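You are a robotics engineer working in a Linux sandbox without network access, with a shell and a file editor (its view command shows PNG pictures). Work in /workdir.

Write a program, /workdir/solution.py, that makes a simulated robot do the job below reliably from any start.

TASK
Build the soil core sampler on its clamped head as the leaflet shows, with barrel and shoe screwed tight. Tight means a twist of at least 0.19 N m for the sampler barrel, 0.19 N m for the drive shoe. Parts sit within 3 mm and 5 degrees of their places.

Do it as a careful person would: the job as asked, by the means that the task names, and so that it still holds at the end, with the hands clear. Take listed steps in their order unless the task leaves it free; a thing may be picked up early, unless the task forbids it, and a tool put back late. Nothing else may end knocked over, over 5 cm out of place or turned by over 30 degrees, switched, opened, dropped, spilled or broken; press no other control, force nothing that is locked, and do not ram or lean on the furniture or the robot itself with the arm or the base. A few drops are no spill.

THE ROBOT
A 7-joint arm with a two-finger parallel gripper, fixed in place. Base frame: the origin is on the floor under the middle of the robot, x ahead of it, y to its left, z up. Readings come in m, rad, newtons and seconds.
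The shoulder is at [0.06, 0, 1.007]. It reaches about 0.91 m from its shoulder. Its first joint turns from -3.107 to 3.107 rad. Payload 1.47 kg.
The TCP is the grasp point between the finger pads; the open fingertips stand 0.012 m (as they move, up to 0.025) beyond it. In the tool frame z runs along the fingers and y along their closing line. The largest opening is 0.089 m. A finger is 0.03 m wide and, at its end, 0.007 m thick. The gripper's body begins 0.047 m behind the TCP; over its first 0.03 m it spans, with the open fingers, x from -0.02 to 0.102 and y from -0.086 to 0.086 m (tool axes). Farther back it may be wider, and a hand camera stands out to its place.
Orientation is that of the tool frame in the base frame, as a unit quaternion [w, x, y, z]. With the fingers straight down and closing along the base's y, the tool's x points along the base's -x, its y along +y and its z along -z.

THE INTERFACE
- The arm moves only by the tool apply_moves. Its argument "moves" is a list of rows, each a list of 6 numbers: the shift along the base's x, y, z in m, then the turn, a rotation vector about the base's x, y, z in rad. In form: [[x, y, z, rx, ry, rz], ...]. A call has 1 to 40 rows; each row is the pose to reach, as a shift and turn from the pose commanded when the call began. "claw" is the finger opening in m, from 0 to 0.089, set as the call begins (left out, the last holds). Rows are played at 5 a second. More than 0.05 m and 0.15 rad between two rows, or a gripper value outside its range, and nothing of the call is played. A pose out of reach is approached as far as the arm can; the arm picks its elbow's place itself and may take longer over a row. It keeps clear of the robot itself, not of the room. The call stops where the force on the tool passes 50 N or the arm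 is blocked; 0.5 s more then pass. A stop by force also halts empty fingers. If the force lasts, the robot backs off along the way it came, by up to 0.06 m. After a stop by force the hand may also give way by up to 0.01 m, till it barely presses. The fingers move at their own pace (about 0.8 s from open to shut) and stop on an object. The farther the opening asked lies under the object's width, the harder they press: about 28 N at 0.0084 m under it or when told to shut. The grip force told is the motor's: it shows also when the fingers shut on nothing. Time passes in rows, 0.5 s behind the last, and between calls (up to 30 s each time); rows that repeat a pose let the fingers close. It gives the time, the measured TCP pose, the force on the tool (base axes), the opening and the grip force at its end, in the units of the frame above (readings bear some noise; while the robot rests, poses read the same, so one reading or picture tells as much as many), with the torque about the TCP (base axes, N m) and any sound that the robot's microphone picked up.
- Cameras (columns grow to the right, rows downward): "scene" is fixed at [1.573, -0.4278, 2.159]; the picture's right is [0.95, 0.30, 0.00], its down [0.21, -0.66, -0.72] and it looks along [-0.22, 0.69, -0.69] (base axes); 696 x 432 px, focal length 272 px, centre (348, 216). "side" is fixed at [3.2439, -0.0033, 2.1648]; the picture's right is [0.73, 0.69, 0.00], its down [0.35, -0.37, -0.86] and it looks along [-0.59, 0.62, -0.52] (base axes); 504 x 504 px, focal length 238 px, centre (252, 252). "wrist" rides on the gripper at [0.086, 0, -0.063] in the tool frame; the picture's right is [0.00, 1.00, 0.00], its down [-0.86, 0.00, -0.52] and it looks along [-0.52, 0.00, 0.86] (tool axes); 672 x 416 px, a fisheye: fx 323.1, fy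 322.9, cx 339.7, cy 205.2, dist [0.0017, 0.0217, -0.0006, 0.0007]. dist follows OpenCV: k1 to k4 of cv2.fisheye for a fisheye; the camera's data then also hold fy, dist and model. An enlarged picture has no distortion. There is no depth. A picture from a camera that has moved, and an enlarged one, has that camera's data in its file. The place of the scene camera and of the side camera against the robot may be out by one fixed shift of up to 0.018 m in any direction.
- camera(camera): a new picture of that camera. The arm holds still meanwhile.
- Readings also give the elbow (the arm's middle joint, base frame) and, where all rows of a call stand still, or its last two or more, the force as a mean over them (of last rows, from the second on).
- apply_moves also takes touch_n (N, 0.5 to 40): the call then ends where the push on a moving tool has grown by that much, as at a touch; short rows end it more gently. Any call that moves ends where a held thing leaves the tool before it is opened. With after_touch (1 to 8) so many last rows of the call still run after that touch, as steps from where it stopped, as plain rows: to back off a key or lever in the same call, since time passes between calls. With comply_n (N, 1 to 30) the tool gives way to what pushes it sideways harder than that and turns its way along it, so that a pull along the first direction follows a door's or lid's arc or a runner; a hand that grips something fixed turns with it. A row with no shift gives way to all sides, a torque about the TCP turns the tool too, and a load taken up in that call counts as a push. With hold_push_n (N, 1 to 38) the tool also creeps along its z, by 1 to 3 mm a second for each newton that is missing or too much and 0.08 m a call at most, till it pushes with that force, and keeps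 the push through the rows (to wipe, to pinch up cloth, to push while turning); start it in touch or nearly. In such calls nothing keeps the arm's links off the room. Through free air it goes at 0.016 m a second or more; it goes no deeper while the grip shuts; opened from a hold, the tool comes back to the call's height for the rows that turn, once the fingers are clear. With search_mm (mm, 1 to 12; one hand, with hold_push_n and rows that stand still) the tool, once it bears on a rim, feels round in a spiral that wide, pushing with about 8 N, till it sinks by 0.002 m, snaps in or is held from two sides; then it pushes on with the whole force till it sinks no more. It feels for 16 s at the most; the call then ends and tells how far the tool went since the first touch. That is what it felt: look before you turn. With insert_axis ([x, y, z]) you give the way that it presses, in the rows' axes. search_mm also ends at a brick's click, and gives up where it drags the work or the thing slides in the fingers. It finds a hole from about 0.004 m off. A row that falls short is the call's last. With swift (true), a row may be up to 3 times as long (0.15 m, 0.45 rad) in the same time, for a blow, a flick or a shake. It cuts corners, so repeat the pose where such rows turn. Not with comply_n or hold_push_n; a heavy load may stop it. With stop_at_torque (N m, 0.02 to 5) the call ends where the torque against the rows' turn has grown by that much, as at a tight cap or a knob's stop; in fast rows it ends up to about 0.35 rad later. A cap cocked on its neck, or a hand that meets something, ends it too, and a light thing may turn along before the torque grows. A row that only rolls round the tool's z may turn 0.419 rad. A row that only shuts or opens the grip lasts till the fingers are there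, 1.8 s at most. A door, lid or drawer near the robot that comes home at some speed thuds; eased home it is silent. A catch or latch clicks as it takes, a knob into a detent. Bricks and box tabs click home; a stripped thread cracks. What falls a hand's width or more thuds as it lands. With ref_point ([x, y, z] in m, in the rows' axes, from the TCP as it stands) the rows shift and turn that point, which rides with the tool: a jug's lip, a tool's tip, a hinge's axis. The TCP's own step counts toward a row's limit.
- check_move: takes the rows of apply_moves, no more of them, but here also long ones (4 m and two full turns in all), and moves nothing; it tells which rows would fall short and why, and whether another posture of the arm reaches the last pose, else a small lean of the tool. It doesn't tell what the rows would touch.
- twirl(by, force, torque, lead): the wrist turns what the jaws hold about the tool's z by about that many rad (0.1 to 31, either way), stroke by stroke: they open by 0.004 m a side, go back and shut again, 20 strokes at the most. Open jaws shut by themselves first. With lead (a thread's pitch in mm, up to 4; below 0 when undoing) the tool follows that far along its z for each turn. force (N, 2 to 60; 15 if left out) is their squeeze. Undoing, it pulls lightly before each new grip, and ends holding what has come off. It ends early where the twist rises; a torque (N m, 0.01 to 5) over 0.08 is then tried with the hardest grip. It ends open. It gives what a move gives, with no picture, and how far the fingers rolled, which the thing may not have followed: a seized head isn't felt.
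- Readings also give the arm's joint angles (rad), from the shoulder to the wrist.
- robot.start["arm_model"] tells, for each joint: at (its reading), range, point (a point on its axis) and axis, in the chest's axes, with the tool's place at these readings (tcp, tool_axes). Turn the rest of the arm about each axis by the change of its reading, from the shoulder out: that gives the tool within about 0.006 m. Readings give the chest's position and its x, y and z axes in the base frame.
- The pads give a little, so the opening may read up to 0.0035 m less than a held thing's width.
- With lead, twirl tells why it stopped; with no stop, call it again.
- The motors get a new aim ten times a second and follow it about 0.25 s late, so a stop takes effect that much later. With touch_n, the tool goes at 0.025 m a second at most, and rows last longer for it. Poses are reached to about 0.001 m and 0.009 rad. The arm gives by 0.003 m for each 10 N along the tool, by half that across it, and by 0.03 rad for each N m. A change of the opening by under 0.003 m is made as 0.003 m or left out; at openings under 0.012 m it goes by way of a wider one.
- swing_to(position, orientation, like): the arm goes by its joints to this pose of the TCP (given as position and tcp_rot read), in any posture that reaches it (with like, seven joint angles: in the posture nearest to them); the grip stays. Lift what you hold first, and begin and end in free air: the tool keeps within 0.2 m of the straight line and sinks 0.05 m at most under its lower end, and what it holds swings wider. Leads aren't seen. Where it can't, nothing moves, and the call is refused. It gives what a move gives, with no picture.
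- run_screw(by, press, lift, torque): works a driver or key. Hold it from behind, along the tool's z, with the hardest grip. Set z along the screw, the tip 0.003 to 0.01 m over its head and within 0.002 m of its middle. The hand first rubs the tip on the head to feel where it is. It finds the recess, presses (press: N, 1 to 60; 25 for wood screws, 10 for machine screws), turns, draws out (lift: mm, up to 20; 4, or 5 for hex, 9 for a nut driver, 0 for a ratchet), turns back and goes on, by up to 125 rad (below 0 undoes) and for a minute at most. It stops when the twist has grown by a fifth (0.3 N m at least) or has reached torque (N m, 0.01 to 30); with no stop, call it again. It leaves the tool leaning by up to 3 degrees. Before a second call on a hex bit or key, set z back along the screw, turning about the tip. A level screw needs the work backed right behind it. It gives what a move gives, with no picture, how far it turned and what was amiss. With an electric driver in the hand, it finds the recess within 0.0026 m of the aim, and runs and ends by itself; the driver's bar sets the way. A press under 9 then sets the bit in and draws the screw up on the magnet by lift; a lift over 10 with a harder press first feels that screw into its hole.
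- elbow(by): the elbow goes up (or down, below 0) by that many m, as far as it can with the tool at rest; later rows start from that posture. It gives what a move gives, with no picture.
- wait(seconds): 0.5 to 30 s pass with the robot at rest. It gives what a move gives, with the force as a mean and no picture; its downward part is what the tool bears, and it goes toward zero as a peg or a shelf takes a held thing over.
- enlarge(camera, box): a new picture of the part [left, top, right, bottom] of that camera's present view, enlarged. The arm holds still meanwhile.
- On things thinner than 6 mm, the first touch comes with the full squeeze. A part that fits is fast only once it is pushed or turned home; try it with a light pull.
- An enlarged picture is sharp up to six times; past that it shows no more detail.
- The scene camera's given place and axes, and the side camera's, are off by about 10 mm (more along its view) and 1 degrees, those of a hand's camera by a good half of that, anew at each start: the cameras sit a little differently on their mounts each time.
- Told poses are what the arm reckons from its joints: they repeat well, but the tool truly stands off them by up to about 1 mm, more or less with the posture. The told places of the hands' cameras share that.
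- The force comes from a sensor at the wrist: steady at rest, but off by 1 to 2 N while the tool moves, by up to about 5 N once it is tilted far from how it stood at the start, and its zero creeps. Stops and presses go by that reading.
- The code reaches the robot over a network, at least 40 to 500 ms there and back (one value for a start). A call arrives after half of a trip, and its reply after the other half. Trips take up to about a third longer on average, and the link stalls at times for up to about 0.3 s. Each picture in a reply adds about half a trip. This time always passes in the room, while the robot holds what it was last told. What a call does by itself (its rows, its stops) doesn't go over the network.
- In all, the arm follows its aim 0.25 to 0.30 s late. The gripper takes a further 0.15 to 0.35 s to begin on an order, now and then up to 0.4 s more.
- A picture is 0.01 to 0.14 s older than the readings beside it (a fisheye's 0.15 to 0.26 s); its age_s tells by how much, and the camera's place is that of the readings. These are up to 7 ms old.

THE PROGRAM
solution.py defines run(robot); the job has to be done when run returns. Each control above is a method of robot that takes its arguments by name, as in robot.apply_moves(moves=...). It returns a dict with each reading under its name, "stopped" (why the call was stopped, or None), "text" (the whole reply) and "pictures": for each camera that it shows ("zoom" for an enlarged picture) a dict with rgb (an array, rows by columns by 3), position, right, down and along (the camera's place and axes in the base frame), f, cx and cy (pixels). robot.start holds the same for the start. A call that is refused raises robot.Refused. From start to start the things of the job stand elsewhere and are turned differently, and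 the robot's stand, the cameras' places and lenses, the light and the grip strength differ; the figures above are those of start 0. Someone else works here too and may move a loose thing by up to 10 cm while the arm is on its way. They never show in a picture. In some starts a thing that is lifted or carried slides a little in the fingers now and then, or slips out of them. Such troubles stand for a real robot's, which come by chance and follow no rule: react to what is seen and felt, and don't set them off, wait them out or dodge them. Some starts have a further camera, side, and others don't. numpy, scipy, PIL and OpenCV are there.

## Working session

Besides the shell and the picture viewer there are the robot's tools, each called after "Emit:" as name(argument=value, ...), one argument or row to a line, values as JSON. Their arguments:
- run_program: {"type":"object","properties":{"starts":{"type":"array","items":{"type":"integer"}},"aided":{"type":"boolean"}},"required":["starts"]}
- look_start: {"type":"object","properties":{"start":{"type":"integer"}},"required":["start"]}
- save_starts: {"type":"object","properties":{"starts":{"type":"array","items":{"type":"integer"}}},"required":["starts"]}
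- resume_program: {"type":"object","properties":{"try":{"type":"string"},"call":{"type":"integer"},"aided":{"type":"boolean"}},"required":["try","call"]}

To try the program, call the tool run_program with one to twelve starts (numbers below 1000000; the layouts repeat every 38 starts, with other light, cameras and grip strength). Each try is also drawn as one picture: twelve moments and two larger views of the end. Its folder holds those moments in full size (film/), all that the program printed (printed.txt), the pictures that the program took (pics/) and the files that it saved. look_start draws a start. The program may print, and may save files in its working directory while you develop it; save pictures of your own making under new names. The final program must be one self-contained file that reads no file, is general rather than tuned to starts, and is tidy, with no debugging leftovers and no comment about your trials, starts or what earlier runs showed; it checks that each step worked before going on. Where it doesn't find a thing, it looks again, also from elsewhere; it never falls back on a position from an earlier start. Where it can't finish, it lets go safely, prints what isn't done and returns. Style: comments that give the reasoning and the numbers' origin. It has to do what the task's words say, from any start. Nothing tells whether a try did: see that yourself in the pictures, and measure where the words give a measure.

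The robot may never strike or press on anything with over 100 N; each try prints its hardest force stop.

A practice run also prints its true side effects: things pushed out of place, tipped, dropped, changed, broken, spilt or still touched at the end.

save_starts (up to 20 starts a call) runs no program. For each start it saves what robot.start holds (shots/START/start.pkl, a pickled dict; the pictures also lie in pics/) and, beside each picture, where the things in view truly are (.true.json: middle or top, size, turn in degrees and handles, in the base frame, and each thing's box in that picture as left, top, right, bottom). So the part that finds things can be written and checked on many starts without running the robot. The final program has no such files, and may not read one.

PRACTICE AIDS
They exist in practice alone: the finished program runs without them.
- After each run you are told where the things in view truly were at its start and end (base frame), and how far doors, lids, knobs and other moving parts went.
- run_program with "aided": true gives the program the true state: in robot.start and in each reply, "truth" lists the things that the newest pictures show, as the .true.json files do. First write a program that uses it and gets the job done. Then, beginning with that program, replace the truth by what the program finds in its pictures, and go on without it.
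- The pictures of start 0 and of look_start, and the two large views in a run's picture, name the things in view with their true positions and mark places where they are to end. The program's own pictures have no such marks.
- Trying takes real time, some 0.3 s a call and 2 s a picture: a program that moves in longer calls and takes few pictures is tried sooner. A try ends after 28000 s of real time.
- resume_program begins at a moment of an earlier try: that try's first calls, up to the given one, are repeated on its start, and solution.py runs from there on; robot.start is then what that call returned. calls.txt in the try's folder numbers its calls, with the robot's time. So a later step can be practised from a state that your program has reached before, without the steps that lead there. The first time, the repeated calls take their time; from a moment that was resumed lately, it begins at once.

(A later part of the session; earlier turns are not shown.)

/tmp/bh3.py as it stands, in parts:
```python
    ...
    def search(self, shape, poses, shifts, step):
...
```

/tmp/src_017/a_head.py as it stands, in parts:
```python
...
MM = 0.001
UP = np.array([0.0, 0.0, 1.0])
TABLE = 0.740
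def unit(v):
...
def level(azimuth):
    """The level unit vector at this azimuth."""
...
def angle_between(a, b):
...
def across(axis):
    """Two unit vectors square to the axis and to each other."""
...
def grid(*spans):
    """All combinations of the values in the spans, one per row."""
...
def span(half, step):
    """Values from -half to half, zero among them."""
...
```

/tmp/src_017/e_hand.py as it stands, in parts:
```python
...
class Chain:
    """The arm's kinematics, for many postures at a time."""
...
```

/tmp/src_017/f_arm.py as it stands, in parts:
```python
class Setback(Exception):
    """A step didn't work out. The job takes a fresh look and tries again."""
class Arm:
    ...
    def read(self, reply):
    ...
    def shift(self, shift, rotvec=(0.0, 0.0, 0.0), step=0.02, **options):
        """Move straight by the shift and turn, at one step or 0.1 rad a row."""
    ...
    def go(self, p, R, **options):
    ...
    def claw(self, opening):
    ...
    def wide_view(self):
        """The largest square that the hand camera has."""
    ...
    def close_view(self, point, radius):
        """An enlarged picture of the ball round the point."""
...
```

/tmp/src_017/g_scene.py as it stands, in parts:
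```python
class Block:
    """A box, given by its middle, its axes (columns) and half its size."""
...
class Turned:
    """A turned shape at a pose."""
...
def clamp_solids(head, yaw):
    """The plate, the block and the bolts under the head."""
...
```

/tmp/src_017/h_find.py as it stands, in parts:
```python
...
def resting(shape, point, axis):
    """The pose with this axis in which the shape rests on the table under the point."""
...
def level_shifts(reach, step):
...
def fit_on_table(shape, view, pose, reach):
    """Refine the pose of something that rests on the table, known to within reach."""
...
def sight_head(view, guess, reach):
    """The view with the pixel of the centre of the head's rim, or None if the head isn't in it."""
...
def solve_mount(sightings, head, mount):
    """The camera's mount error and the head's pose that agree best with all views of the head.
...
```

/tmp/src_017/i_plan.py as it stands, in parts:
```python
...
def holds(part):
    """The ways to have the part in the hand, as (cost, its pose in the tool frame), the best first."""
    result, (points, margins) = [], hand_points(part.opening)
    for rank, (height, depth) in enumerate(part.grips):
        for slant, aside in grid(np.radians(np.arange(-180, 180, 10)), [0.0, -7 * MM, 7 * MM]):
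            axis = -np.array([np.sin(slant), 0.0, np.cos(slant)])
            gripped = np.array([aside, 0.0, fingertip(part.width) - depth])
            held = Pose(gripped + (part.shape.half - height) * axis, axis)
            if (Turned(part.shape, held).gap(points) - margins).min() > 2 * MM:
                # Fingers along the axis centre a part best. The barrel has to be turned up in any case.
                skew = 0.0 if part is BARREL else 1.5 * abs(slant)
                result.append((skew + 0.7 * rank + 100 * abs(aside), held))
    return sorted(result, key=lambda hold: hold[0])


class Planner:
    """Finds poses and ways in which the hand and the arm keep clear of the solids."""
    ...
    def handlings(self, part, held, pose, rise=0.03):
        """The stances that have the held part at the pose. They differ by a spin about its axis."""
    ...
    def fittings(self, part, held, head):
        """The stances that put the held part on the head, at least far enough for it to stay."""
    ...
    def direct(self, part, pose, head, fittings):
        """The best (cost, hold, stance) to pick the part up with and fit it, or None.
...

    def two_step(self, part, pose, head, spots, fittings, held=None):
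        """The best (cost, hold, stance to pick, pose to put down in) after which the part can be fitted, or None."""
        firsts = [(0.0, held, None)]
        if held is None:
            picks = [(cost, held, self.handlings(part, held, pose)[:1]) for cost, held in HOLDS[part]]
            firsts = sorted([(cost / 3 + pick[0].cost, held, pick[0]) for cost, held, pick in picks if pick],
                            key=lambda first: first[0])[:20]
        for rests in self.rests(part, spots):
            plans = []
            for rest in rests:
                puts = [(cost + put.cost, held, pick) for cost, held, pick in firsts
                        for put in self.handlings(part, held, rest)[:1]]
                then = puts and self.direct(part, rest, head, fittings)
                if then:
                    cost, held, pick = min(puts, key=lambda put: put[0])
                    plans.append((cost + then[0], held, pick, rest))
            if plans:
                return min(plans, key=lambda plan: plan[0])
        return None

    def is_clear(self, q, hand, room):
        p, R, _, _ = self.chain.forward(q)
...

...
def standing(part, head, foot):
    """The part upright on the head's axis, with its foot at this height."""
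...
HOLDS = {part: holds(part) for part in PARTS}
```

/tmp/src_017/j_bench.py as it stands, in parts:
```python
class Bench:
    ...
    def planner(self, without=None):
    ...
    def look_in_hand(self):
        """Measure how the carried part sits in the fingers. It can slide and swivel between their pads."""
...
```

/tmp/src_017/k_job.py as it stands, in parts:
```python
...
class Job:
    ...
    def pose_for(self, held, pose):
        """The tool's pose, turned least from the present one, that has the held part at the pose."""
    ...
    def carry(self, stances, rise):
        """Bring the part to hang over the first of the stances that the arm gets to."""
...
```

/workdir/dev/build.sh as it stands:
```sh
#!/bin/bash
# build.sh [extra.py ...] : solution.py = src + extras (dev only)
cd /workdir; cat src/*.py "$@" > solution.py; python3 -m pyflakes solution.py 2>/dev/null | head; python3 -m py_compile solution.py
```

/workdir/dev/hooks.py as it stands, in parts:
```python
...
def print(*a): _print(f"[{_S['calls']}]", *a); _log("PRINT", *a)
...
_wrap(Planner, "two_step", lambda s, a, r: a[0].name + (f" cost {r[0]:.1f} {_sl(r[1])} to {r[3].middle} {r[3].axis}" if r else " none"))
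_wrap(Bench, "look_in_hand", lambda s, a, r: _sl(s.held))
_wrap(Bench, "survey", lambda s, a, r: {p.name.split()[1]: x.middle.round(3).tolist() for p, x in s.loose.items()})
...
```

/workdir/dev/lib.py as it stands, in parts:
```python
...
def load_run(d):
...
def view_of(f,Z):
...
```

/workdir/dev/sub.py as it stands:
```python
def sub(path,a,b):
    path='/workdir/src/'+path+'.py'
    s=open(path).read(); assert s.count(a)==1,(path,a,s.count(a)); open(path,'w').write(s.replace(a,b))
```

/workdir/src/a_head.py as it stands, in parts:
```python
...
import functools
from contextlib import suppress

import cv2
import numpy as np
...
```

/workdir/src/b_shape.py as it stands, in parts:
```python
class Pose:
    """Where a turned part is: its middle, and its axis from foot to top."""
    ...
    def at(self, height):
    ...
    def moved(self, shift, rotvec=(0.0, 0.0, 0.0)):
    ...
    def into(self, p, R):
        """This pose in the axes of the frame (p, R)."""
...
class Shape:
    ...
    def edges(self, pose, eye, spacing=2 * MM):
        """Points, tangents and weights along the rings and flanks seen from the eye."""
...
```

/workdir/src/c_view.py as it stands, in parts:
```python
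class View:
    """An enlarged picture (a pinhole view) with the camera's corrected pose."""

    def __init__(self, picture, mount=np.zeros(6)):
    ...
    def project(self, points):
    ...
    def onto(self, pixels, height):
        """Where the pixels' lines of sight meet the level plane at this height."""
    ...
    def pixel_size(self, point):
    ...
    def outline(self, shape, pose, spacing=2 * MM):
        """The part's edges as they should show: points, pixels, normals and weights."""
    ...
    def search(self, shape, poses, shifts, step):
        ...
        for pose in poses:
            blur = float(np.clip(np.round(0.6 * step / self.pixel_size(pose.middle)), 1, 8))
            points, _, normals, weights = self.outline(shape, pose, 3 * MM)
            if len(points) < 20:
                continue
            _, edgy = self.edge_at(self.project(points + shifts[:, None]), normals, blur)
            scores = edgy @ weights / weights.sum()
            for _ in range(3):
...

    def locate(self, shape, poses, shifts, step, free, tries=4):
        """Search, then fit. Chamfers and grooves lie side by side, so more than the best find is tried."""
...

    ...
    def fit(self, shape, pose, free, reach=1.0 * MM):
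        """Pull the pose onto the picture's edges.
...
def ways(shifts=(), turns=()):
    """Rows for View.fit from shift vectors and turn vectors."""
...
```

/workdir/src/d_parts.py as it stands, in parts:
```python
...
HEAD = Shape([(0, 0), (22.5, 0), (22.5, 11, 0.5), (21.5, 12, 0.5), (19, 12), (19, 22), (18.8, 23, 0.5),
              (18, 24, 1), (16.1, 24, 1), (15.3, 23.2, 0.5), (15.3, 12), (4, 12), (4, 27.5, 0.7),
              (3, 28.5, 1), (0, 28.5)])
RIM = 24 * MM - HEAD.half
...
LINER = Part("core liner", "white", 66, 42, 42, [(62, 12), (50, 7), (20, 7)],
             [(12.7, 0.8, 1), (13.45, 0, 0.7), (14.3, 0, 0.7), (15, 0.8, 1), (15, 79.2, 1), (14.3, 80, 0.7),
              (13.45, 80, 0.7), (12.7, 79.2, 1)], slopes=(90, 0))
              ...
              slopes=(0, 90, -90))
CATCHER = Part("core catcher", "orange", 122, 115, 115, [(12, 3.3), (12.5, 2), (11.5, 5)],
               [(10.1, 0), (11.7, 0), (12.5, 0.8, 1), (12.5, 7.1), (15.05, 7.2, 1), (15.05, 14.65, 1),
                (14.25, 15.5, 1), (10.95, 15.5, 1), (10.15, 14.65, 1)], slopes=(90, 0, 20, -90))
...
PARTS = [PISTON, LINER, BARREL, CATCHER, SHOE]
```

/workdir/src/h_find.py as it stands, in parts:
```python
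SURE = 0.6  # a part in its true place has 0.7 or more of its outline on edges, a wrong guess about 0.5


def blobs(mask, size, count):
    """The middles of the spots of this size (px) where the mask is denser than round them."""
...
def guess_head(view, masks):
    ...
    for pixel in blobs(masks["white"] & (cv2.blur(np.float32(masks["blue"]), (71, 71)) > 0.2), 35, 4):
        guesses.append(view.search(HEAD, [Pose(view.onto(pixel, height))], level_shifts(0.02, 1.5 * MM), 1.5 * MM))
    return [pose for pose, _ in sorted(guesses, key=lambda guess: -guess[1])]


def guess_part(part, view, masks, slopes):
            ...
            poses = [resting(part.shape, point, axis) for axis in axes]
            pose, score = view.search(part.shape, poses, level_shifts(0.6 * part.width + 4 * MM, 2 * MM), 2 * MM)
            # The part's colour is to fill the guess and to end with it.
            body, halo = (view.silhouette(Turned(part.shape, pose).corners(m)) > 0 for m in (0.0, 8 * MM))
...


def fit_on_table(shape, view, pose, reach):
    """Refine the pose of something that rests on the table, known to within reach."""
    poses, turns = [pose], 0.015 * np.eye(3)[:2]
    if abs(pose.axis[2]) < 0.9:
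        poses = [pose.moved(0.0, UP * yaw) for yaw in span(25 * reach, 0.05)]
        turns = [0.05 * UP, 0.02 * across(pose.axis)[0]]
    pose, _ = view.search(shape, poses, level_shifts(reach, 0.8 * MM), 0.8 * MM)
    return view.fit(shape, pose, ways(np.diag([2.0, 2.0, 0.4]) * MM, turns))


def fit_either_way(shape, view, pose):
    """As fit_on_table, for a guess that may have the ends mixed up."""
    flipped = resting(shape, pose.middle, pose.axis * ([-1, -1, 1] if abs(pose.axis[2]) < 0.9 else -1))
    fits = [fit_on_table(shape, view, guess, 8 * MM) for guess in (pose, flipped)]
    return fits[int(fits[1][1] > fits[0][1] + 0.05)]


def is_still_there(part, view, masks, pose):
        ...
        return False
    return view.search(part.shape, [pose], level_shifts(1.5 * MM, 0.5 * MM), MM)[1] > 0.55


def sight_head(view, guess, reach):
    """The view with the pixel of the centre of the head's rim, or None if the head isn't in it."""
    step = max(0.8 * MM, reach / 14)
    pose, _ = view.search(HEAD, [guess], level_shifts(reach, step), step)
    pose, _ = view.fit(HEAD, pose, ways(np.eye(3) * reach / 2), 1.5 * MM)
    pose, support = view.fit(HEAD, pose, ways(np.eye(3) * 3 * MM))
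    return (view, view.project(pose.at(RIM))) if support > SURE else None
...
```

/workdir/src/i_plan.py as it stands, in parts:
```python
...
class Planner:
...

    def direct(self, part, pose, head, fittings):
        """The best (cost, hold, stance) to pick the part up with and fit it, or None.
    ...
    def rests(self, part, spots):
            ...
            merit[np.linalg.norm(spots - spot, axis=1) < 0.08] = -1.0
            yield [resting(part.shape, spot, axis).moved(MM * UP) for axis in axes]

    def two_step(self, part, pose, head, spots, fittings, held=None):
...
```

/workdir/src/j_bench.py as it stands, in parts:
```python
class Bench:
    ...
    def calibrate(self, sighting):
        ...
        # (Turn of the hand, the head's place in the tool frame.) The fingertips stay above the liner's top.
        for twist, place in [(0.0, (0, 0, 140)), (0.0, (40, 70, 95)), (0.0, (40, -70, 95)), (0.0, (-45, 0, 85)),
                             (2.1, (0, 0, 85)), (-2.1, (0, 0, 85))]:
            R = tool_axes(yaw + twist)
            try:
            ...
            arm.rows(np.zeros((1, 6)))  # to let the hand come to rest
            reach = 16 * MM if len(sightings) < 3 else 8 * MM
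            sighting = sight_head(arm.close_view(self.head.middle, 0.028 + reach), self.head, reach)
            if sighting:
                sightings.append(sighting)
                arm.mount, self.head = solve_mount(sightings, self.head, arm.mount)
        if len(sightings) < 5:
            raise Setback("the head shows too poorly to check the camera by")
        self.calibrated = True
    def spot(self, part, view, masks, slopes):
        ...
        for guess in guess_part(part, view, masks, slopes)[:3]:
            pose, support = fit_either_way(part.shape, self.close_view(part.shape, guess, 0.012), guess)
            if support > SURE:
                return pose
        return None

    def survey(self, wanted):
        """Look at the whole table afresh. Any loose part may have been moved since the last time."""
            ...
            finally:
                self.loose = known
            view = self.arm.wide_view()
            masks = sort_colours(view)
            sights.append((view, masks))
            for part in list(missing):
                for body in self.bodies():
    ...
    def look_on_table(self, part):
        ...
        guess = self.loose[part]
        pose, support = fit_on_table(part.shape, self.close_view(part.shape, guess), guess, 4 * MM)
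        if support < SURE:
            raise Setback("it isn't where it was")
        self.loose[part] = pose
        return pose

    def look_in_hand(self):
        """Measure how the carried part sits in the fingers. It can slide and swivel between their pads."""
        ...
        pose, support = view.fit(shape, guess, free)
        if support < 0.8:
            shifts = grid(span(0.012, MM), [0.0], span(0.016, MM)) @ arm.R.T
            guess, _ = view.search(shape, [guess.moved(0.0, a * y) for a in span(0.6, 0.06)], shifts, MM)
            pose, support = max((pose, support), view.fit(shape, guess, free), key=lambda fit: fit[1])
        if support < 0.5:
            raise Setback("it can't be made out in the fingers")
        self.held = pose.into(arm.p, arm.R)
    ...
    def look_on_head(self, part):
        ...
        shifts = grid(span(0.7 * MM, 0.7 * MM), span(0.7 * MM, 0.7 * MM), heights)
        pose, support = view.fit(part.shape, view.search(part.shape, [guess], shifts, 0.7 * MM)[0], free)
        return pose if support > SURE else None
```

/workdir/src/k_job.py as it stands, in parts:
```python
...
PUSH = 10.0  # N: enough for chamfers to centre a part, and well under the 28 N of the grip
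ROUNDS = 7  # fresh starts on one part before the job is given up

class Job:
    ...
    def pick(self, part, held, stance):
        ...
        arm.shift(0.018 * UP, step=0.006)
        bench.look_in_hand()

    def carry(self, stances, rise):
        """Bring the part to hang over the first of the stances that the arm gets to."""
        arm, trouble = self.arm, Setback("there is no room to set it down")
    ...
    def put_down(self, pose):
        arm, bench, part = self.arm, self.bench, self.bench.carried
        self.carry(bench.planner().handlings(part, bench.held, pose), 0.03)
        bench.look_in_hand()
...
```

```bash
cd /workdir && python3 - <<'E'
exec(open('dev/sub.py').read())
sub('c_view','''            blur = float(np.clip(np.round(0.6 * step / self.pixel_size(pose.middle)), 1, 8))
            points, _, normals, weights = self.outline(shape, pose, 3 * MM)
            if len(points) < 20:
                continue
''','''            points, _, normals, weights = self.outline(shape, pose, 3 * MM)
            if len(points) < 20:
                continue
            blur = float(np.clip(np.round(0.3 * step / np.median(self.pixel_size(points))), 1, 8))
''')
sub('c_view','''    def locate(self, shape, poses, shifts, step, free, tries=4):''','''    def locate(self, shape, poses, shifts, step, free, tries=5):''')
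sub('c_view','''class View:
''','''# Shares of an outline that lie on edges. A wrong guess gets up to about half.
SURE = 0.6  # the part is there
PLAIN = 0.8  # and no better fit need be looked for


class View:
''')
sub('h_find','''SURE = 0.6  # a part in its true place has 0.7 or more of its outline on edges, a wrong guess about 0.5


''','')
sub('h_find','''        guesses.append(view.search(HEAD, [Pose(view.onto(pixel, height))], level_shifts(0.02, 1.5 * MM), 1.5 * MM))
''','''        guesses += view.search(HEAD, [Pose(view.onto(pixel, height))], level_shifts(0.02, 1.5 * MM), 1.5 * MM)[:1]
''')
sub('h_find','''level_shifts(0.6 * part.width + 4 * MM, 2 * MM), 2 * MM)
''','''level_shifts(0.6 * part.width + 4 * MM, 2 * MM), 2 * MM)[0]
''')
sub('h_find','''    poses, turns = [pose], 0.015 * np.eye(3)[:2]
    if abs(pose.axis[2]) < 0.9:
        poses = [pose.moved(0.0, UP * yaw) for yaw in span(25 * reach, 0.05)]
        turns = [0.05 * UP, 0.02 * across(pose.axis)[0]]
    pose, _ = view.search(shape, poses, level_shifts(reach, 0.8 * MM), 0.8 * MM)
    return view.fit(shape, pose, ways(np.diag([2.0, 2.0, 0.4]) * MM, turns))


def fit_either_way(shape, view, pose):
    """As fit_on_table, for a guess that may have the ends mixed up."""
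    flipped = resting(shape, pose.middle, pose.axis * ([-1, -1, 1] if abs(pose.axis[2]) < 0.9 else -1))
    fits = [fit_on_table(shape, view, guess, 8 * MM) for guess in (pose, flipped)]
    return fits[int(fits[1][1] > fits[0][1] + 0.05)]
''','''    pose = resting(shape, pose.middle, pose.axis)
    poses, turns = [pose], 0.015 * np.eye(3)[:2]
    if abs(pose.axis[2]) < 0.9:
        poses = [pose.moved(0.0, UP * yaw) for yaw in span(25 * reach, 0.04)]
        turns = [0.05 * UP, 0.02 * across(pose.axis)[0]]
    # Soft edges make a part look smaller or larger by half a percent, as if it were farther or nearer.
    shifts = [*(2 * MM * np.eye(3)[:2]), 0.005 * (pose.middle - view.eye)]
    return view.locate(shape, poses, level_shifts(reach, 0.8 * MM), 0.8 * MM, ways(shifts, turns))


def fit_either_way(part, view, pose):
    """As fit_on_table, for a guess that may have the ends mixed up. The liner's ends are alike."""
    flipped = Pose(pose.middle, pose.axis * ([-1, -1, 1] if abs(pose.axis[2]) < 0.9 else -1))
    fits = [fit_on_table(part.shape, view, guess, 8 * MM) for guess in ([pose] if part is LINER else [pose, flipped])]
    return max(fits, key=lambda fit: fit[1] + 0.03 * fit[0].axis[2])
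''')
sub('h_find','''level_shifts(1.5 * MM, 0.5 * MM), MM)[1] > 0.55''','''level_shifts(1.5 * MM, 0.5 * MM), MM)[0][1] > 0.55''')
sub('h_find','''    step = max(0.8 * MM, reach / 14)
    pose, _ = view.search(HEAD, [guess], level_shifts(reach, step), step)
    pose, _ = view.fit(HEAD, pose, ways(np.eye(3) * reach / 2), 1.5 * MM)
''','''    pose, _ = view.search(HEAD, [guess], level_shifts(reach, MM), MM)[0]
    # How far away it is, is no better known than where.
    sight = unit(pose.middle - view.eye)
    poses = [pose.moved(depth * sight) for depth in span(reach, 2 * MM)]
    pose, _ = view.locate(HEAD, poses, level_shifts(2 * MM, 0.7 * MM), 0.7 * MM, ways(np.eye(3) * 3 * MM))
''')
sub('j_bench','''fit_either_way(part.shape, self.close''','''fit_either_way(part, self.close''')
sub('j_bench','''        if support < 0.8:
            shifts = grid(span(0.012, MM), [0.0], span(0.016, MM)) @ arm.R.T
            guess, _ = view.search(shape, [guess.moved(0.0, a * y) for a in span(0.6, 0.06)], shifts, MM)
            pose, support = max((pose, support), view.fit(shape, guess, free), key=lambda fit: fit[1])
        if support < 0.5:
''','''        if support < PLAIN:
            poses = [guess.moved(0.0, swivel * y) for swivel in span(0.6, 0.04)]
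            shifts = grid(span(0.012, MM), [0.0], span(0.016, MM)) @ arm.R.T
            found = view.locate(shape, poses, shifts, MM, free, tries=20)
            pose, support = max((pose, support), found, key=lambda fit: fit[1])
        if support < SURE:
''')
sub('j_bench','''view.fit(part.shape, view.search(part.shape, [guess], shifts, 0.7 * MM)[0], free)''','''view.locate(part.shape, [guess], shifts, 0.7 * MM, free)''')
sub('j_bench','''        for twist, place in [(0.0, (0, 0, 140)), (0.0, (40, 70, 95)), (0.0, (40, -70, 95)), (0.0, (-45, 0, 85)),
                             (2.1, (0, 0, 85)), (-2.1, (0, 0, 85))]:
''','''        plan = [(0.0, place) for place in [(0, 0, 140), (40, 70, 95), (40, -70, 95), (-45, 0, 85)]]
        plan += [(twist, (0, 0, 85)) for twist in (0.7, 2.1, -0.7, -2.1)]
        twists = []
        for twist, place in plan:
''')
sub('j_bench','''            reach = 16 * MM if len(sightings) < 3 else 8 * MM
            sighting = sight_head(arm.close_view(self.head.middle, 0.028 + reach), self.head, reach)
            if sighting:
                sightings.append(sighting)
                arm.mount, self.head = solve_mount(sightings, self.head, arm.mount)
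        if len(sightings) < 5:
''','''            for reach in (12 * MM, 32 * MM):
                if sighting := sight_head(arm.close_view(self.head.middle, 0.028 + reach), self.head, reach):
                    sightings.append(sighting)
                    twists.append(twist)
                    arm.mount, self.head = solve_mount(sightings, self.head, arm.mount)
                    break
        if len(twists) < 5 or np.ptp(twists) < 2.0:
''')
sub('j_bench','''                self.loose = known
            view = self.arm.wide_view()
''','''                self.loose = known
            if i == 0:
                self.arm.claw(0.089)  # to get the fingers out of the picture's middle
            view = self.arm.wide_view()
''')
E
cat > /tmp/bt.py <<'E'
# on-table and head benchmarks
exec(open('/workdir/dev/lib.py').read())
PP={p.name:p for p in PARTS}; rng=np.random.default_rng(0); k=int(sys.argv[1])
for run in sorted(glob.glob('/workdir/runs/017_start*'))[k::2]:
    F,Z=load_run(run); done=set()
    for f in F:
        key=(f['n'],f['name'])
        if key in done: continue
        if f['name']=='head' and f['who'].startswith('sight_head'):
            f=[g for g in F if (g['n'],g['name'])==key][-1]; done.add(key)
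            if f['support']<.6: continue
            v=view_of(f,Z); true=Pose(f['middle']); g=true.moved(rng.uniform(-8,8,3)*MM*[1,1,.7]); t0=time.process_time()
            s=sight_head(v,g,12*MM); print(run[-2:],f['n'],'head x',f['who'][:24],'%.2f'%f['support'],'%.2f'%(np.linalg.norm(s[1]-v.project(true.at(RIM)))*v.pixel_size(true.middle)*1e3 if s else 99),'cpu %.1f'%(time.process_time()-t0))
        if run.endswith('43') or not f['who'].startswith('fit_on_table') or not f['truth']: continue
        done.add(key); v=view_of(f,Z); g=Pose(*f['guess']); part=PP[f['name']]; t0=time.process_time()
        old=max(x['support'] for x in F if (x['n'],x['name'])==key)
        if 'spot' in f['who']:
            g=g.moved(rng.uniform(-3,3,3)*MM*[1,1,0]); fl=Pose(g.middle,g.axis*([-1,-1,1] if abs(g.axis[2])<.9 else -1))
            (p,s),(p2,s2)=sorted([fit_on_table(part.shape,v,x,8*MM) for x in (g,fl)],key=lambda x:-x[1]); ex='flip %.2f'%s2
        else: p,s=fit_on_table(part.shape,v,g.moved(rng.uniform(-2,2,3)*MM*[1,1,0]),4*MM); ex='near -'
        e=(p.middle-f['truth']['centre'])*1e3; tilt=np.degrees(angle_between(p.axis,UP))
        print(run[-2:],f['n'],f['name'],'GOOD' if np.linalg.norm(e)<5 and abs(tilt-f['truth']['tilt'])<8 else 'WRONG','%.2f %.2f'%(old,s),ex,e.round(1),round(tilt),f['truth']['tilt'],'cpu %.1f'%(time.process_time()-t0))
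E
(python3 /tmp/bt.py 0 > /tmp/h0.txt 2>&1 &); python3 /tmp/bt.py 1 > /tmp/h1.txt 2>&1; sleep 15; cat /tmp/h0.txt /tmp/h1.txt > /tmp/h.txt; echo HEAD; grep head /tmp/h.txt | sort -k7 -n | tail -4; echo GOOD-lowest; grep GOOD /tmp/h.txt | sort -k7 -n | head -14; echo WRONG-highest; grep WRONG /tmp/h.txt | sort -k7 -n | tail -12; echo flips; grep GOOD /tmp/h.txt | grep flip | grep -v liner | awk '{print $7-$9, $0}' | sort -n | head -8; grep -c . /tmp/h.txt
```

```text
HEAD
47 4 head x sight_head<find_head<adv 0.81 0.01 cpu 0.1
52 2 head x sight_head<find_head<adv 0.78 0.01 cpu 0.1
53 2 head x sight_head<find_head<adv 0.81 0.01 cpu 0.1
39 2 head x sight_head<find_head<adv 0.88 0.03 cpu 0.1
GOOD-lowest
53 111 sampler barrel GOOD 0.50 0.44 flip 0.42 [-1.6 -4.5  0.9] 90 90 cpu 0.5
53 97 sampler barrel GOOD 0.55 0.52 flip 0.37 [-0.  -2.3 -2.4] 90 90 cpu 0.7
38 48 sampler barrel GOOD 0.68 0.65 flip 0.35 [1.  0.4 0.1] 90 90 cpu 0.6
47 16 drive shoe GOOD 0.61 0.65 flip 0.13 [ 1.4 -0.2  0. ] 0 0 cpu 0.1
53 100 sampler barrel GOOD 0.54 0.66 flip 0.32 [-0.5 -1.2 -0. ] 90 90 cpu 0.7
53 59 sampler barrel GOOD 0.55 0.67 flip 0.35 [-0.6 -1.3 -0.2] 90 90 cpu 0.9
66 14 drive shoe GOOD 0.66 0.67 flip 0.23 [ 0.5  1.2 -0.3] 0 0 cpu 0.2
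53 25 sampler barrel GOOD 0.54 0.68 flip 0.34 [-0.6 -1.1 -0.1] 90 90 cpu 0.8
53 61 sampler barrel GOOD 0.54 0.68 flip 0.39 [-0.5 -1.3 -0.6] 90 90 cpu 0.9
53 98 sampler barrel GOOD 0.57 0.69 flip 0.36 [-0.7 -1.3  0.1] 90 90 cpu 0.7
53 44 sampler barrel GOOD 0.57 0.70 flip 0.35 [-0.4 -1.3  0. ] 90 90 cpu 0.8
56 41 sampler barrel GOOD 0.57 0.71 flip 0.48 [-0.7 -1.5  0.1] 90 90 cpu 0.6
39 21 drive shoe GOOD 0.70 0.72 flip 0.19 [ 1.2 -0.7  0. ] 0 0 cpu 0.2
39 48 sampler barrel GOOD 0.56 0.72 flip 0.40 [ 1.3 -0.6 -0.2] 90 90 cpu 0.7
WRONG-highest
53 103 sampler barrel WRONG 0.32 0.36 flip 0.34 [ 157.5 -319.1    0.8] 90 90 cpu 0.6
53 41 sampler barrel WRONG 0.33 0.36 flip 0.32 [ 158.1 -319.3    1. ] 90 90 cpu 0.7
53 56 sampler barrel WRONG 0.31 0.36 flip 0.32 [ 157.5 -319.1    0.9] 90 90 cpu 0.7
53 14 sampler barrel WRONG 0.57 0.38 flip 0.32 [  0.9 -11.1   0.8] 90 90 cpu 0.7
53 36 sampler barrel WRONG 0.56 0.39 flip 0.30 [  1.  -11.    0.6] 90 90 cpu 0.7
42 89 drive shoe WRONG 0.37 0.45 flip 0.36 [-235.2  277.1   -0.5] 180 0 cpu 0.2
56 40 sampler barrel WRONG 0.53 0.46 flip 0.46 [7.1 5.2 0.2] 89 90 cpu 0.6
56 34 core liner WRONG 0.74 0.89 near - [-0.6 -2.4 -0.2] 180 0 cpu 0.1
39 16 core liner WRONG 0.95 0.91 flip 0.91 [ 0.8 -0.6  0.6] 180 0 cpu 0.1
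40 17 core liner WRONG 0.98 0.98 flip 0.98 [ 0.7 -0.8  0.9] 180 0 cpu 0.1
53 16 core liner WRONG 0.99 0.98 flip 0.98 [-0.8 -1.5  0.3] 180 0 cpu 0.1
56 33 core liner WRONG 0.89 0.98 near - [-0.2 -1.6  0.1] 180 0 cpu 0.1
flips
0.02 53 111 sampler barrel GOOD 0.50 0.44 flip 0.42 [-1.6 -4.5  0.9] 90 90 cpu 0.5
0.07 42 109 core catcher GOOD 0.79 0.78 flip 0.71 [ 0.5 -0.6 -0.3] 0 0 cpu 0.2
0.14 42 16 core catcher GOOD 0.81 0.80 flip 0.66 [ 0.7 -0.7 -0.6] 0 0 cpu 0.1
0.15 53 97 sampler barrel GOOD 0.55 0.52 flip 0.37 [-0.  -2.3 -2.4] 90 90 cpu 0.7
0.19 53 112 sampler barrel GOOD 0.48 0.74 flip 0.55 [-1.2 -1.4  0.9] 90 90 cpu 0.6
0.2 40 19 core catcher GOOD 0.83 0.82 flip 0.62 [ 1.1 -0.3 -0.5] 0 2 cpu 0.1
0.23 56 41 sampler barrel GOOD 0.57 0.71 flip 0.48 [-0.7 -1.5  0.1] 90 90 cpu 0.6
0.24 47 19 core catcher GOOD 0.81 0.80 flip 0.56 [ 0.8 -0.5 -0.2] 0 2 cpu 0.1
359
```

```bash
cd /workdir && cat > /tmp/t8.py <<'E'
exec(open('/workdir/dev/lib.py').read())
st=pickle.load(open('/workdir/shots/1/start.pkl','rb')); ch=Chain(st)
h=Pose([.556,.194,.7843]); table=Block(np.r_[.5,.2,TABLE-1.0],np.eye(3),[2.,2.,1.])
def sl(h): return int(round(np.degrees(np.arctan2(-h.axis[0],-h.axis[2]))))
for k,part in enumerate(PARTS):
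    solids=[table]+clamp_solids(h,0.)+[Turned(HEAD,h)]+[Turned(p.shape,standing(p,h,p.seat)) for p in PARTS[:k]]
    pl=Planner(ch,solids); print(part.name,len(HOLDS[part]))
    print('  fit',sorted({sl(x) for c,x in HOLDS[part] if pl.fittings(part,x,h)}))
    for s in part.slopes:
        for yaw in ([0] if np.cos(s)<.1 else [0,1.57]):
            pose=resting(part.shape,[.5,-.05],np.cos(s)*level(yaw)+np.sin(s)*UP)
            print('  ',round(np.degrees(s)),yaw,sorted({sl(x) for c,x in HOLDS[part] if pl.handlings(part,x,pose)}))
E
time python3 /tmp/t8.py
```

```text
ejector piston 324
  fit [-90, -80, -70, -60, -50, -40, -30, -20, -10, 0, 10, 20, 30, 40, 50, 60]
   90 0 [-70, -60, -50, -40, -30, -20, -10, 0, 10, 20, 30, 40]
   0 0 [-150, -140, -130, -120, -110, -100, -90, -80, -70, -60, 90, 100, 110]
   0 1.57 [-150, -140, -130, -120, -110, -100, -90, -80, -70, -60, 30, 40, 50, 60, 70, 80, 90, 100, 110, 120]
   -90 0 [-180, -170, -160, -150, -140, 110, 120, 130, 140, 150, 160, 170]
core liner 295
  fit [-100, -90, -80, -70, -60, -50, -40, -30, -20, -10, 0, 10, 20, 30, 40, 50, 60, 70, 80, 90]
   90 0 [-90, -80, -70, -60, -50, -40, -30, -20, -10, 0, 10, 20, 30, 40, 50, 60]
   0 0 [-150, -140, -130, -120, -110, -100, -90, -80, -70, -60, 90, 100, 110]
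   0 1.57 [-150, -140, -130, -120, -110, -100, -90, -80, -70, -60, 30, 40, 50, 60, 70, 80, 90, 100, 110, 120]
sampler barrel 414
  fit [-90, -80, -70, -60, -50, -40, -30, -20, -10, 0, 10, 20, 30, 40, 50, 60, 70, 80]
   0 0 [-150, -140, -130, -120, -110, -100, -90, -80, -70, -60, -50, 40, 50, 60, 70, 80, 90, 100, 110, 120, 130]
   0 1.57 [-160, -150, -140, -130, -120, -110, -100, -90, -80, -70, -60, -50, 40, 50, 60, 70, 80, 90, 100, 110, 120, 130]
   90 0 [-80, -70, -60, -50, -40, -30, -20, -10, 0, 10, 20, 30, 40, 50]
   -90 0 [-180, -170, -160, -150, -140, -130, 100, 110, 120, 130, 140, 150, 160, 170]
core catcher 324
  fit [-30, -20, -10, 0, 10, 20, 30]
   90 0 [-60, -50, -40, -30, -20, -10, 0, 10, 20, 30]
   0 0 [-150, -140, -130, -120, -110, -100, -90, -80, -70, -60, -50, 50, 60, 70, 80, 90, 100, 110, 120]
   0 1.57 [-150, -140, -130, -120, -110, -100, -90, -80, -70, -60, -50, 40, 50, 60, 70, 80, 90, 100, 110, 120, 130]
   20 0 [-130, -120, -110, -100, -90, -80, -70, -60, -50, -40, -30, 30, 40, 50, 60, 70, 80, 90, 100]
   20 1.57 [-140, -130, -120, -110, -100, -90, -80, -70, -60, -50, -40, -30, 20, 30, 40, 50, 60, 70, 80, 90, 100, 110]
   -90 0 [-180]
drive shoe 324
  fit [-100, -90, -80, -70, -60, -50, -40, -30, -20, -10, 0, 10, 20, 30, 40, 50, 60]
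   90 0 [-60, -50, -40, -30, -20, -10, 0, 10, 20, 30]
   0 0 [-150, -140, -130, -120, -110, -100, -90, -80, -70, -60, -50, 40, 50, 60, 70, 80, 90, 100, 110, 120, 130]
   0 1.57 [-160, -150, -140, -130, -120, -110, -100, -90, -80, -70, -60, -50, 40, 50, 60, 70, 80, 90, 100, 110, 120, 130]
   -27 0 [-170, -160, -150, -140, -130, -120, -110, -100, -90, -80, 70, 80, 90, 100, 110, 120, 130, 140, 150, 160]
   -27 1.57 [-180, -170, -160, -150, -140, -130, -120, -110, -100, -90, -80, 60, 70, 80, 90, 100, 110, 120, 130, 140, 150, 160, 170]
   -90 0 [-180, -170, -160, -150, -140, 110, 120, 130, 140, 150, 160, 170]
real	1m18.614s
user	1m16.103s
sys	0m2.127s
```

```bash
cd /workdir && python3 - <<'E'
exec(open('dev/sub.py').read())
s=open('src/i_plan.py').read()
i=s.index('    def two_step('); j=s.index('    def is_clear(')
s=s[:i]+'''    def two_step(self, part, pose, head, spots, fittings, in_hand=None):
        """The best (cost, hold, stance to pick, pose to put down in) that gets the part ready to be fitted, or None.

        With in_hand, the part is in that hold already.
        """
        firsts = [(0.0, in_hand, None)]
        if not in_hand:
            picks = [(cost, held, self.handlings(part, held, pose)[:1]) for cost, held in HOLDS[part]]
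            firsts = sorted([(cost / 3 + pick[0].cost, held, pick[0]) for cost, held, pick in picks if pick],
                            key=lambda first: first[0])
        for rests in self.rests(part, spots):
            plans = []
            for rest in rests:
                puts = list(islice(((cost + put.cost, held, pick) for cost, held, pick in firsts
                                    for put in self.handlings(part, held, rest)[:1]), 8))
                then = puts and self.direct(part, rest, head, fittings)
                # A part that is upside down may have to be turned in two goes.
                if then or puts and (in_hand or rest.axis[2] > pose.axis[2] + 0.5):
                    cost, held, pick = min(puts, key=lambda put: put[0])
                    plans.append((cost + (then[0] if then else 10.0), held, pick, rest))
            if plans:
                return min(plans, key=lambda plan: plan[0])
        return None

'''+s[j:]
open('src/i_plan.py','w').write(s)
sub('a_head','from contextlib import suppress\n','from contextlib import suppress\nfrom itertools import islice\n')
sub('i_plan','''    for rank, (height, depth) in enumerate(part.grips):
        for slant, aside in grid(np.radians(np.arange(-180, 180, 10)), [0.0, -7 * MM, 7 * MM]):
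''','''    # The catcher is so low that slanting fingers get at it with their corners only.
    asides = span(13 * MM if part is CATCHER else 6.5 * MM, 6.5 * MM)
    for rank, (height, depth) in enumerate(part.grips):
        for slant, aside in grid(np.radians(np.arange(-180, 180, 10)), asides):
''')
sub('d_parts','[(12, 3.3), (12.5, 2), (11.5, 5)]','[(12, 3.3), (12.5, 2), (11.5, 5), (9, 3.3)]')
sub('h_find','''def fit_either_way(part, view, pose):''','''def fit_either_way(part, view, pose, reach):''')
sub('h_find','''guess, 8 * MM) for guess''','''guess, reach) for guess''')
sub('j_bench','''self.close_view(part.shape, guess, 0.012), guess)''','''self.close_view(part.shape, guess, 0.014), guess, 0.012)''')
sub('j_bench','''        pose, support = fit_on_table(part.shape, self.close_view(part.shape, guess), guess, 4 * MM)
        if support < SURE:
            raise Setback("it isn't where it was")
        self.loose[part] = pose
        return pose
''','''        pose, support = fit_either_way(part, self.close_view(part.shape, guess), guess, 4 * MM)
        if support < SURE:
            raise Setback("it isn't where it was")
        self.loose[part] = pose
        if pose.axis @ guess.axis < 0:
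            raise Setback("from close by it lies the other way round")
        return pose
''')
sub('j_bench','''    def look_in_hand(self):''','''    def look_in_hand(self, needed=True):''')
sub('j_bench','''        if support < SURE:
            raise Setback("it can't be made out in the fingers")
        self.held = pose.into(arm.p, arm.R)
''','''        if support > SURE:
            self.held = pose.into(arm.p, arm.R)
        elif needed:
            raise Setback("it can't be made out in the fingers")
''')
sub('k_job','''        bench.look_in_hand()
        arm.go(*self.pose_for(bench.held, pose.moved(8 * MM * UP)), step=0.01)
        arm.shift(-0.012 * UP, step=MM, touch_n=2.5)
''','''        bench.look_in_hand(needed=False)
        arm.go(*self.pose_for(bench.held, pose.moved(0.02 * UP)), step=0.01)
        arm.shift(-0.035 * UP, step=MM, touch_n=2.5)
''')
sub('k_job','ROUNDS = 7','ROUNDS = 10')
E
sed -i 's/_wrap(Bench, "look_in_hand", lambda s, a, r: _sl(s.held))/_wrap(Bench, "look_in_hand", lambda s, a, r: _sl(s.held))/' dev/hooks.py
cat > /tmp/t9.py <<'E'
exec(open('/workdir/dev/lib.py').read())
st=pickle.load(open('/workdir/shots/1/start.pkl','rb')); ch=Chain(st)
h=Pose([.556,.194,.7843]); table=Block(np.r_[.5,.2,TABLE-1.0],np.eye(3),[2.,2.,1.])
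spots=grid(span(.15,.02)+.55,span(.3,.02)+.1,[TABLE])
def sl(h): return int(round(np.degrees(np.arctan2(-h.axis[0],-h.axis[2])))),(h.middle*1e3).round(1)
for k,part in list(enumerate(PARTS))[int(sys.argv[1])::2]:
    solids=[table]+clamp_solids(h,0.)+[Turned(HEAD,h)]+[Turned(p.shape,standing(p,h,p.seat)) for p in PARTS[:k]]
    pl=Planner(ch,solids)
    for s in part.slopes:
        pose=resting(part.shape,[.5,.05],np.cos(s)*level(2.)+np.sin(s)*UP); t0=time.process_time(); fit={}
        d=pl.direct(part,pose,h,fit); t=None
        if not d or d[0]>5: t=pl.two_step(part,pose,h,spots,fit)
        print(part.name,round(np.degrees(s)),'direct',d and (round(d[0],1),sl(d[1])),'two',t and (round(t[0],1),sl(t[1]),t[3].axis.round(2)),'cpu %.0f'%(time.process_time()-t0),flush=True)
E
(python3 /tmp/t9.py 0 > /tmp/a.txt 2>&1 &); python3 /tmp/t9.py 1; sleep 10; cat /tmp/a.txt
```

```text
core liner 90 direct (np.float64(0.1), (0, array([ 0. ,  0. , 35.4]))) two None cpu 0
core liner 0 direct (np.float64(4.2), (-60, array([-8.7,  0. , 23.4]))) two None cpu 1
core catcher 90 direct (np.float64(1.1), (0, array([ 0. ,  0. , 26.3]))) two None cpu 0
core catcher 0 direct (np.float64(5.8), (-70, array([-17. ,   0. ,  23.5]))) two (np.float64(3.5), (-60, array([-10.2,   0. ,  24.2])), array([0., 0., 1.])) cpu 18
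core catcher 20 direct (np.float64(4.2), (20, array([ 1.6,  0. , 27.8]))) two None cpu 4
core catcher -90 direct None two None cpu 2
ejector piston 90 direct (np.float64(0.3), (0, array([ 0. ,  0. , 27.6]))) two None cpu 0
ejector piston 0 direct (np.float64(4.2), (-70, array([-6.6,  0. , 23. ]))) two None cpu 1
ejector piston -90 direct None two (np.float64(7.3), (120, array([-5.2,  0. , 23.6])), array([0.5 , 0.87, 0.  ])) cpu 6
sampler barrel 0 direct (np.float64(1.9), (-70, array([-1.9,  0. , 12.3]))) two None cpu 1
sampler barrel 90 direct (np.float64(1.1), (-20, array([-0.7,  0. , 13.5]))) two None cpu 0
sampler barrel -90 direct None two (np.float64(2.8), (-150, array([-1. ,  0. ,  9.9])), array([1., 0., 0.])) cpu 17
drive shoe 90 direct (np.float64(1.1), (0, array([0. , 0. , 9.6]))) two None cpu 0
drive shoe 0 direct (np.float64(3.8), (-60, array([ 6.1,  0. , 13.1]))) two None cpu 2
```

```bash
cd /workdir && cat /tmp/a.txt | tail -3; cat > /tmp/t10.py <<'E'
exec(open('/tmp/t9.py').read().split("for k,part")[0])
part=CATCHER; pl=Planner(ch,[table]); pose=resting(part.shape,[.5,.05],-UP); print(pose.middle,len(HOLDS[part]))
F=[(c,x) for c,x in HOLDS[part] if pl.handlings(part,x,pose)]
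for c,x in F: print(round(c,1),sl(x),[bool(pl.handlings(part,x,resting(part.shape,[.5,.05],level(y)).moved(MM*UP))) for y in np.arange(4)*np.pi/2])
E
python3 /tmp/t10.py
```

```text
drive shoe 90 direct (np.float64(1.1), (0, array([0. , 0. , 9.6]))) two None cpu 0
drive shoe 0 direct (np.float64(3.8), (-60, array([ 6.1,  0. , 13.1]))) two None cpu 2
drive shoe -27 direct (np.float64(5.4), (-80, array([ 6.9,  0. , 15.4]))) two (np.float64(4.3), (100, array([-6.9,  0. , 17.9])), array([-1.,  0.,  0.])) cpu 14
[0.5    0.05   0.7478] 720
5.4 (-180, array([-0. ,  0. , 18.6])) [False, False, False, False]
6.1 (-180, array([-6.5,  0. , 18.6])) [False, False, False, False]
6.1 (-180, array([ 6.5,  0. , 18.6])) [False, False, False, False]
6.5 (120, array([-11.9,   0. ,  21.4])) [False, False, False, False]
6.7 (-180, array([-13. ,   0. ,  18.6])) [False, False, False, False]
6.7 (-180, array([13. ,  0. , 18.6])) [False, False, False, False]
6.8 (130, array([-12. ,   0. ,  21.3])) [False, False, False, False]
6.8 (-180, array([-0. ,  0. , 20.8])) [False, False, False, False]
7.1 (140, array([-12.2,   0. ,  21.1])) [False, False, False, False]
7.2 (-170, array([ 6.3,  0. , 20.8])) [False, False, False, False]
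7.2 (170, array([-6.3,  0. , 20.8])) [False, False, False, False]
7.3 (-150, array([12.4,  0. , 21. ])) [False, False, False, False]
7.3 (150, array([-12.4,   0. ,  21. ])) [False, False, False, False]
7.5 (-180, array([-6.5,  0. , 20.8])) [False, False, False, False]
7.5 (-180, array([ 6.5,  0. , 20.8])) [False, False, False, False]
7.6 (-160, array([12.6,  0. , 20.9])) [False, False, False, False]
7.6 (160, array([-12.6,   0. ,  20.9])) [False, False, False, False]
7.9 (-170, array([12.8,  0. , 20.8])) [False, False, False, False]
7.9 (170, array([-12.8,   0. ,  20.8])) [False, False, False, False]
8.1 (-180, array([-13. ,   0. ,  20.8])) [False, False, False, False]
8.1 (-180, array([13. ,  0. , 20.8])) [False, False, False, False]
```

```bash
cd /workdir && python3 - <<'E'
exec(open('dev/sub.py').read())
sub('i_plan','''            yield [resting(part.shape, spot, axis).moved(MM * UP) for axis in axes]
''','''            yield [resting(part.shape, spot, axis) for axis in axes]
''')
sub('i_plan','''for put in self.handlings(part, held, rest)[:1]), 8))''','''for put in self.settings(part, held, rest)[:1]), 8))''')
sub('i_plan','''    def direct(self''','''    def settings(self, part, held, rest):
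        """The stances that put the held part down. If a fingertip lands first, the part has 3 mm at most to go."""
        return self.handlings(part, held, rest.moved(4 * MM * UP))

    def direct(self''')
sub('k_job','''self.carry(bench.planner().handlings(part, bench.held, pose), 0.03)''','''self.carry(bench.planner().settings(part, bench.held, pose), 0.03)''')
E
sed -i 's/list(enumerate(PARTS))\[int(sys.argv\[1\])::2\]/[(3,CATCHER)]/' /tmp/t9.py; python3 /tmp/t9.py; dev/build.sh dev/hooks.py
```

```text
core catcher 90 direct (np.float64(1.1), (0, array([ 0. ,  0. , 26.3]))) two None cpu 0
core catcher 0 direct (np.float64(5.8), (-70, array([-17. ,   0. ,  23.5]))) two (np.float64(3.3), (-60, array([-3.7,  0. , 24.2])), array([0., 0., 1.])) cpu 17
core catcher 20 direct (np.float64(4.2), (20, array([ 1.6,  0. , 27.8]))) two None cpu 4
core catcher -90 direct None two (np.float64(9.4), (120, array([-11.9,   0. ,  21.4])), array([0.5 , 0.87, 0.  ])) cpu 11
```

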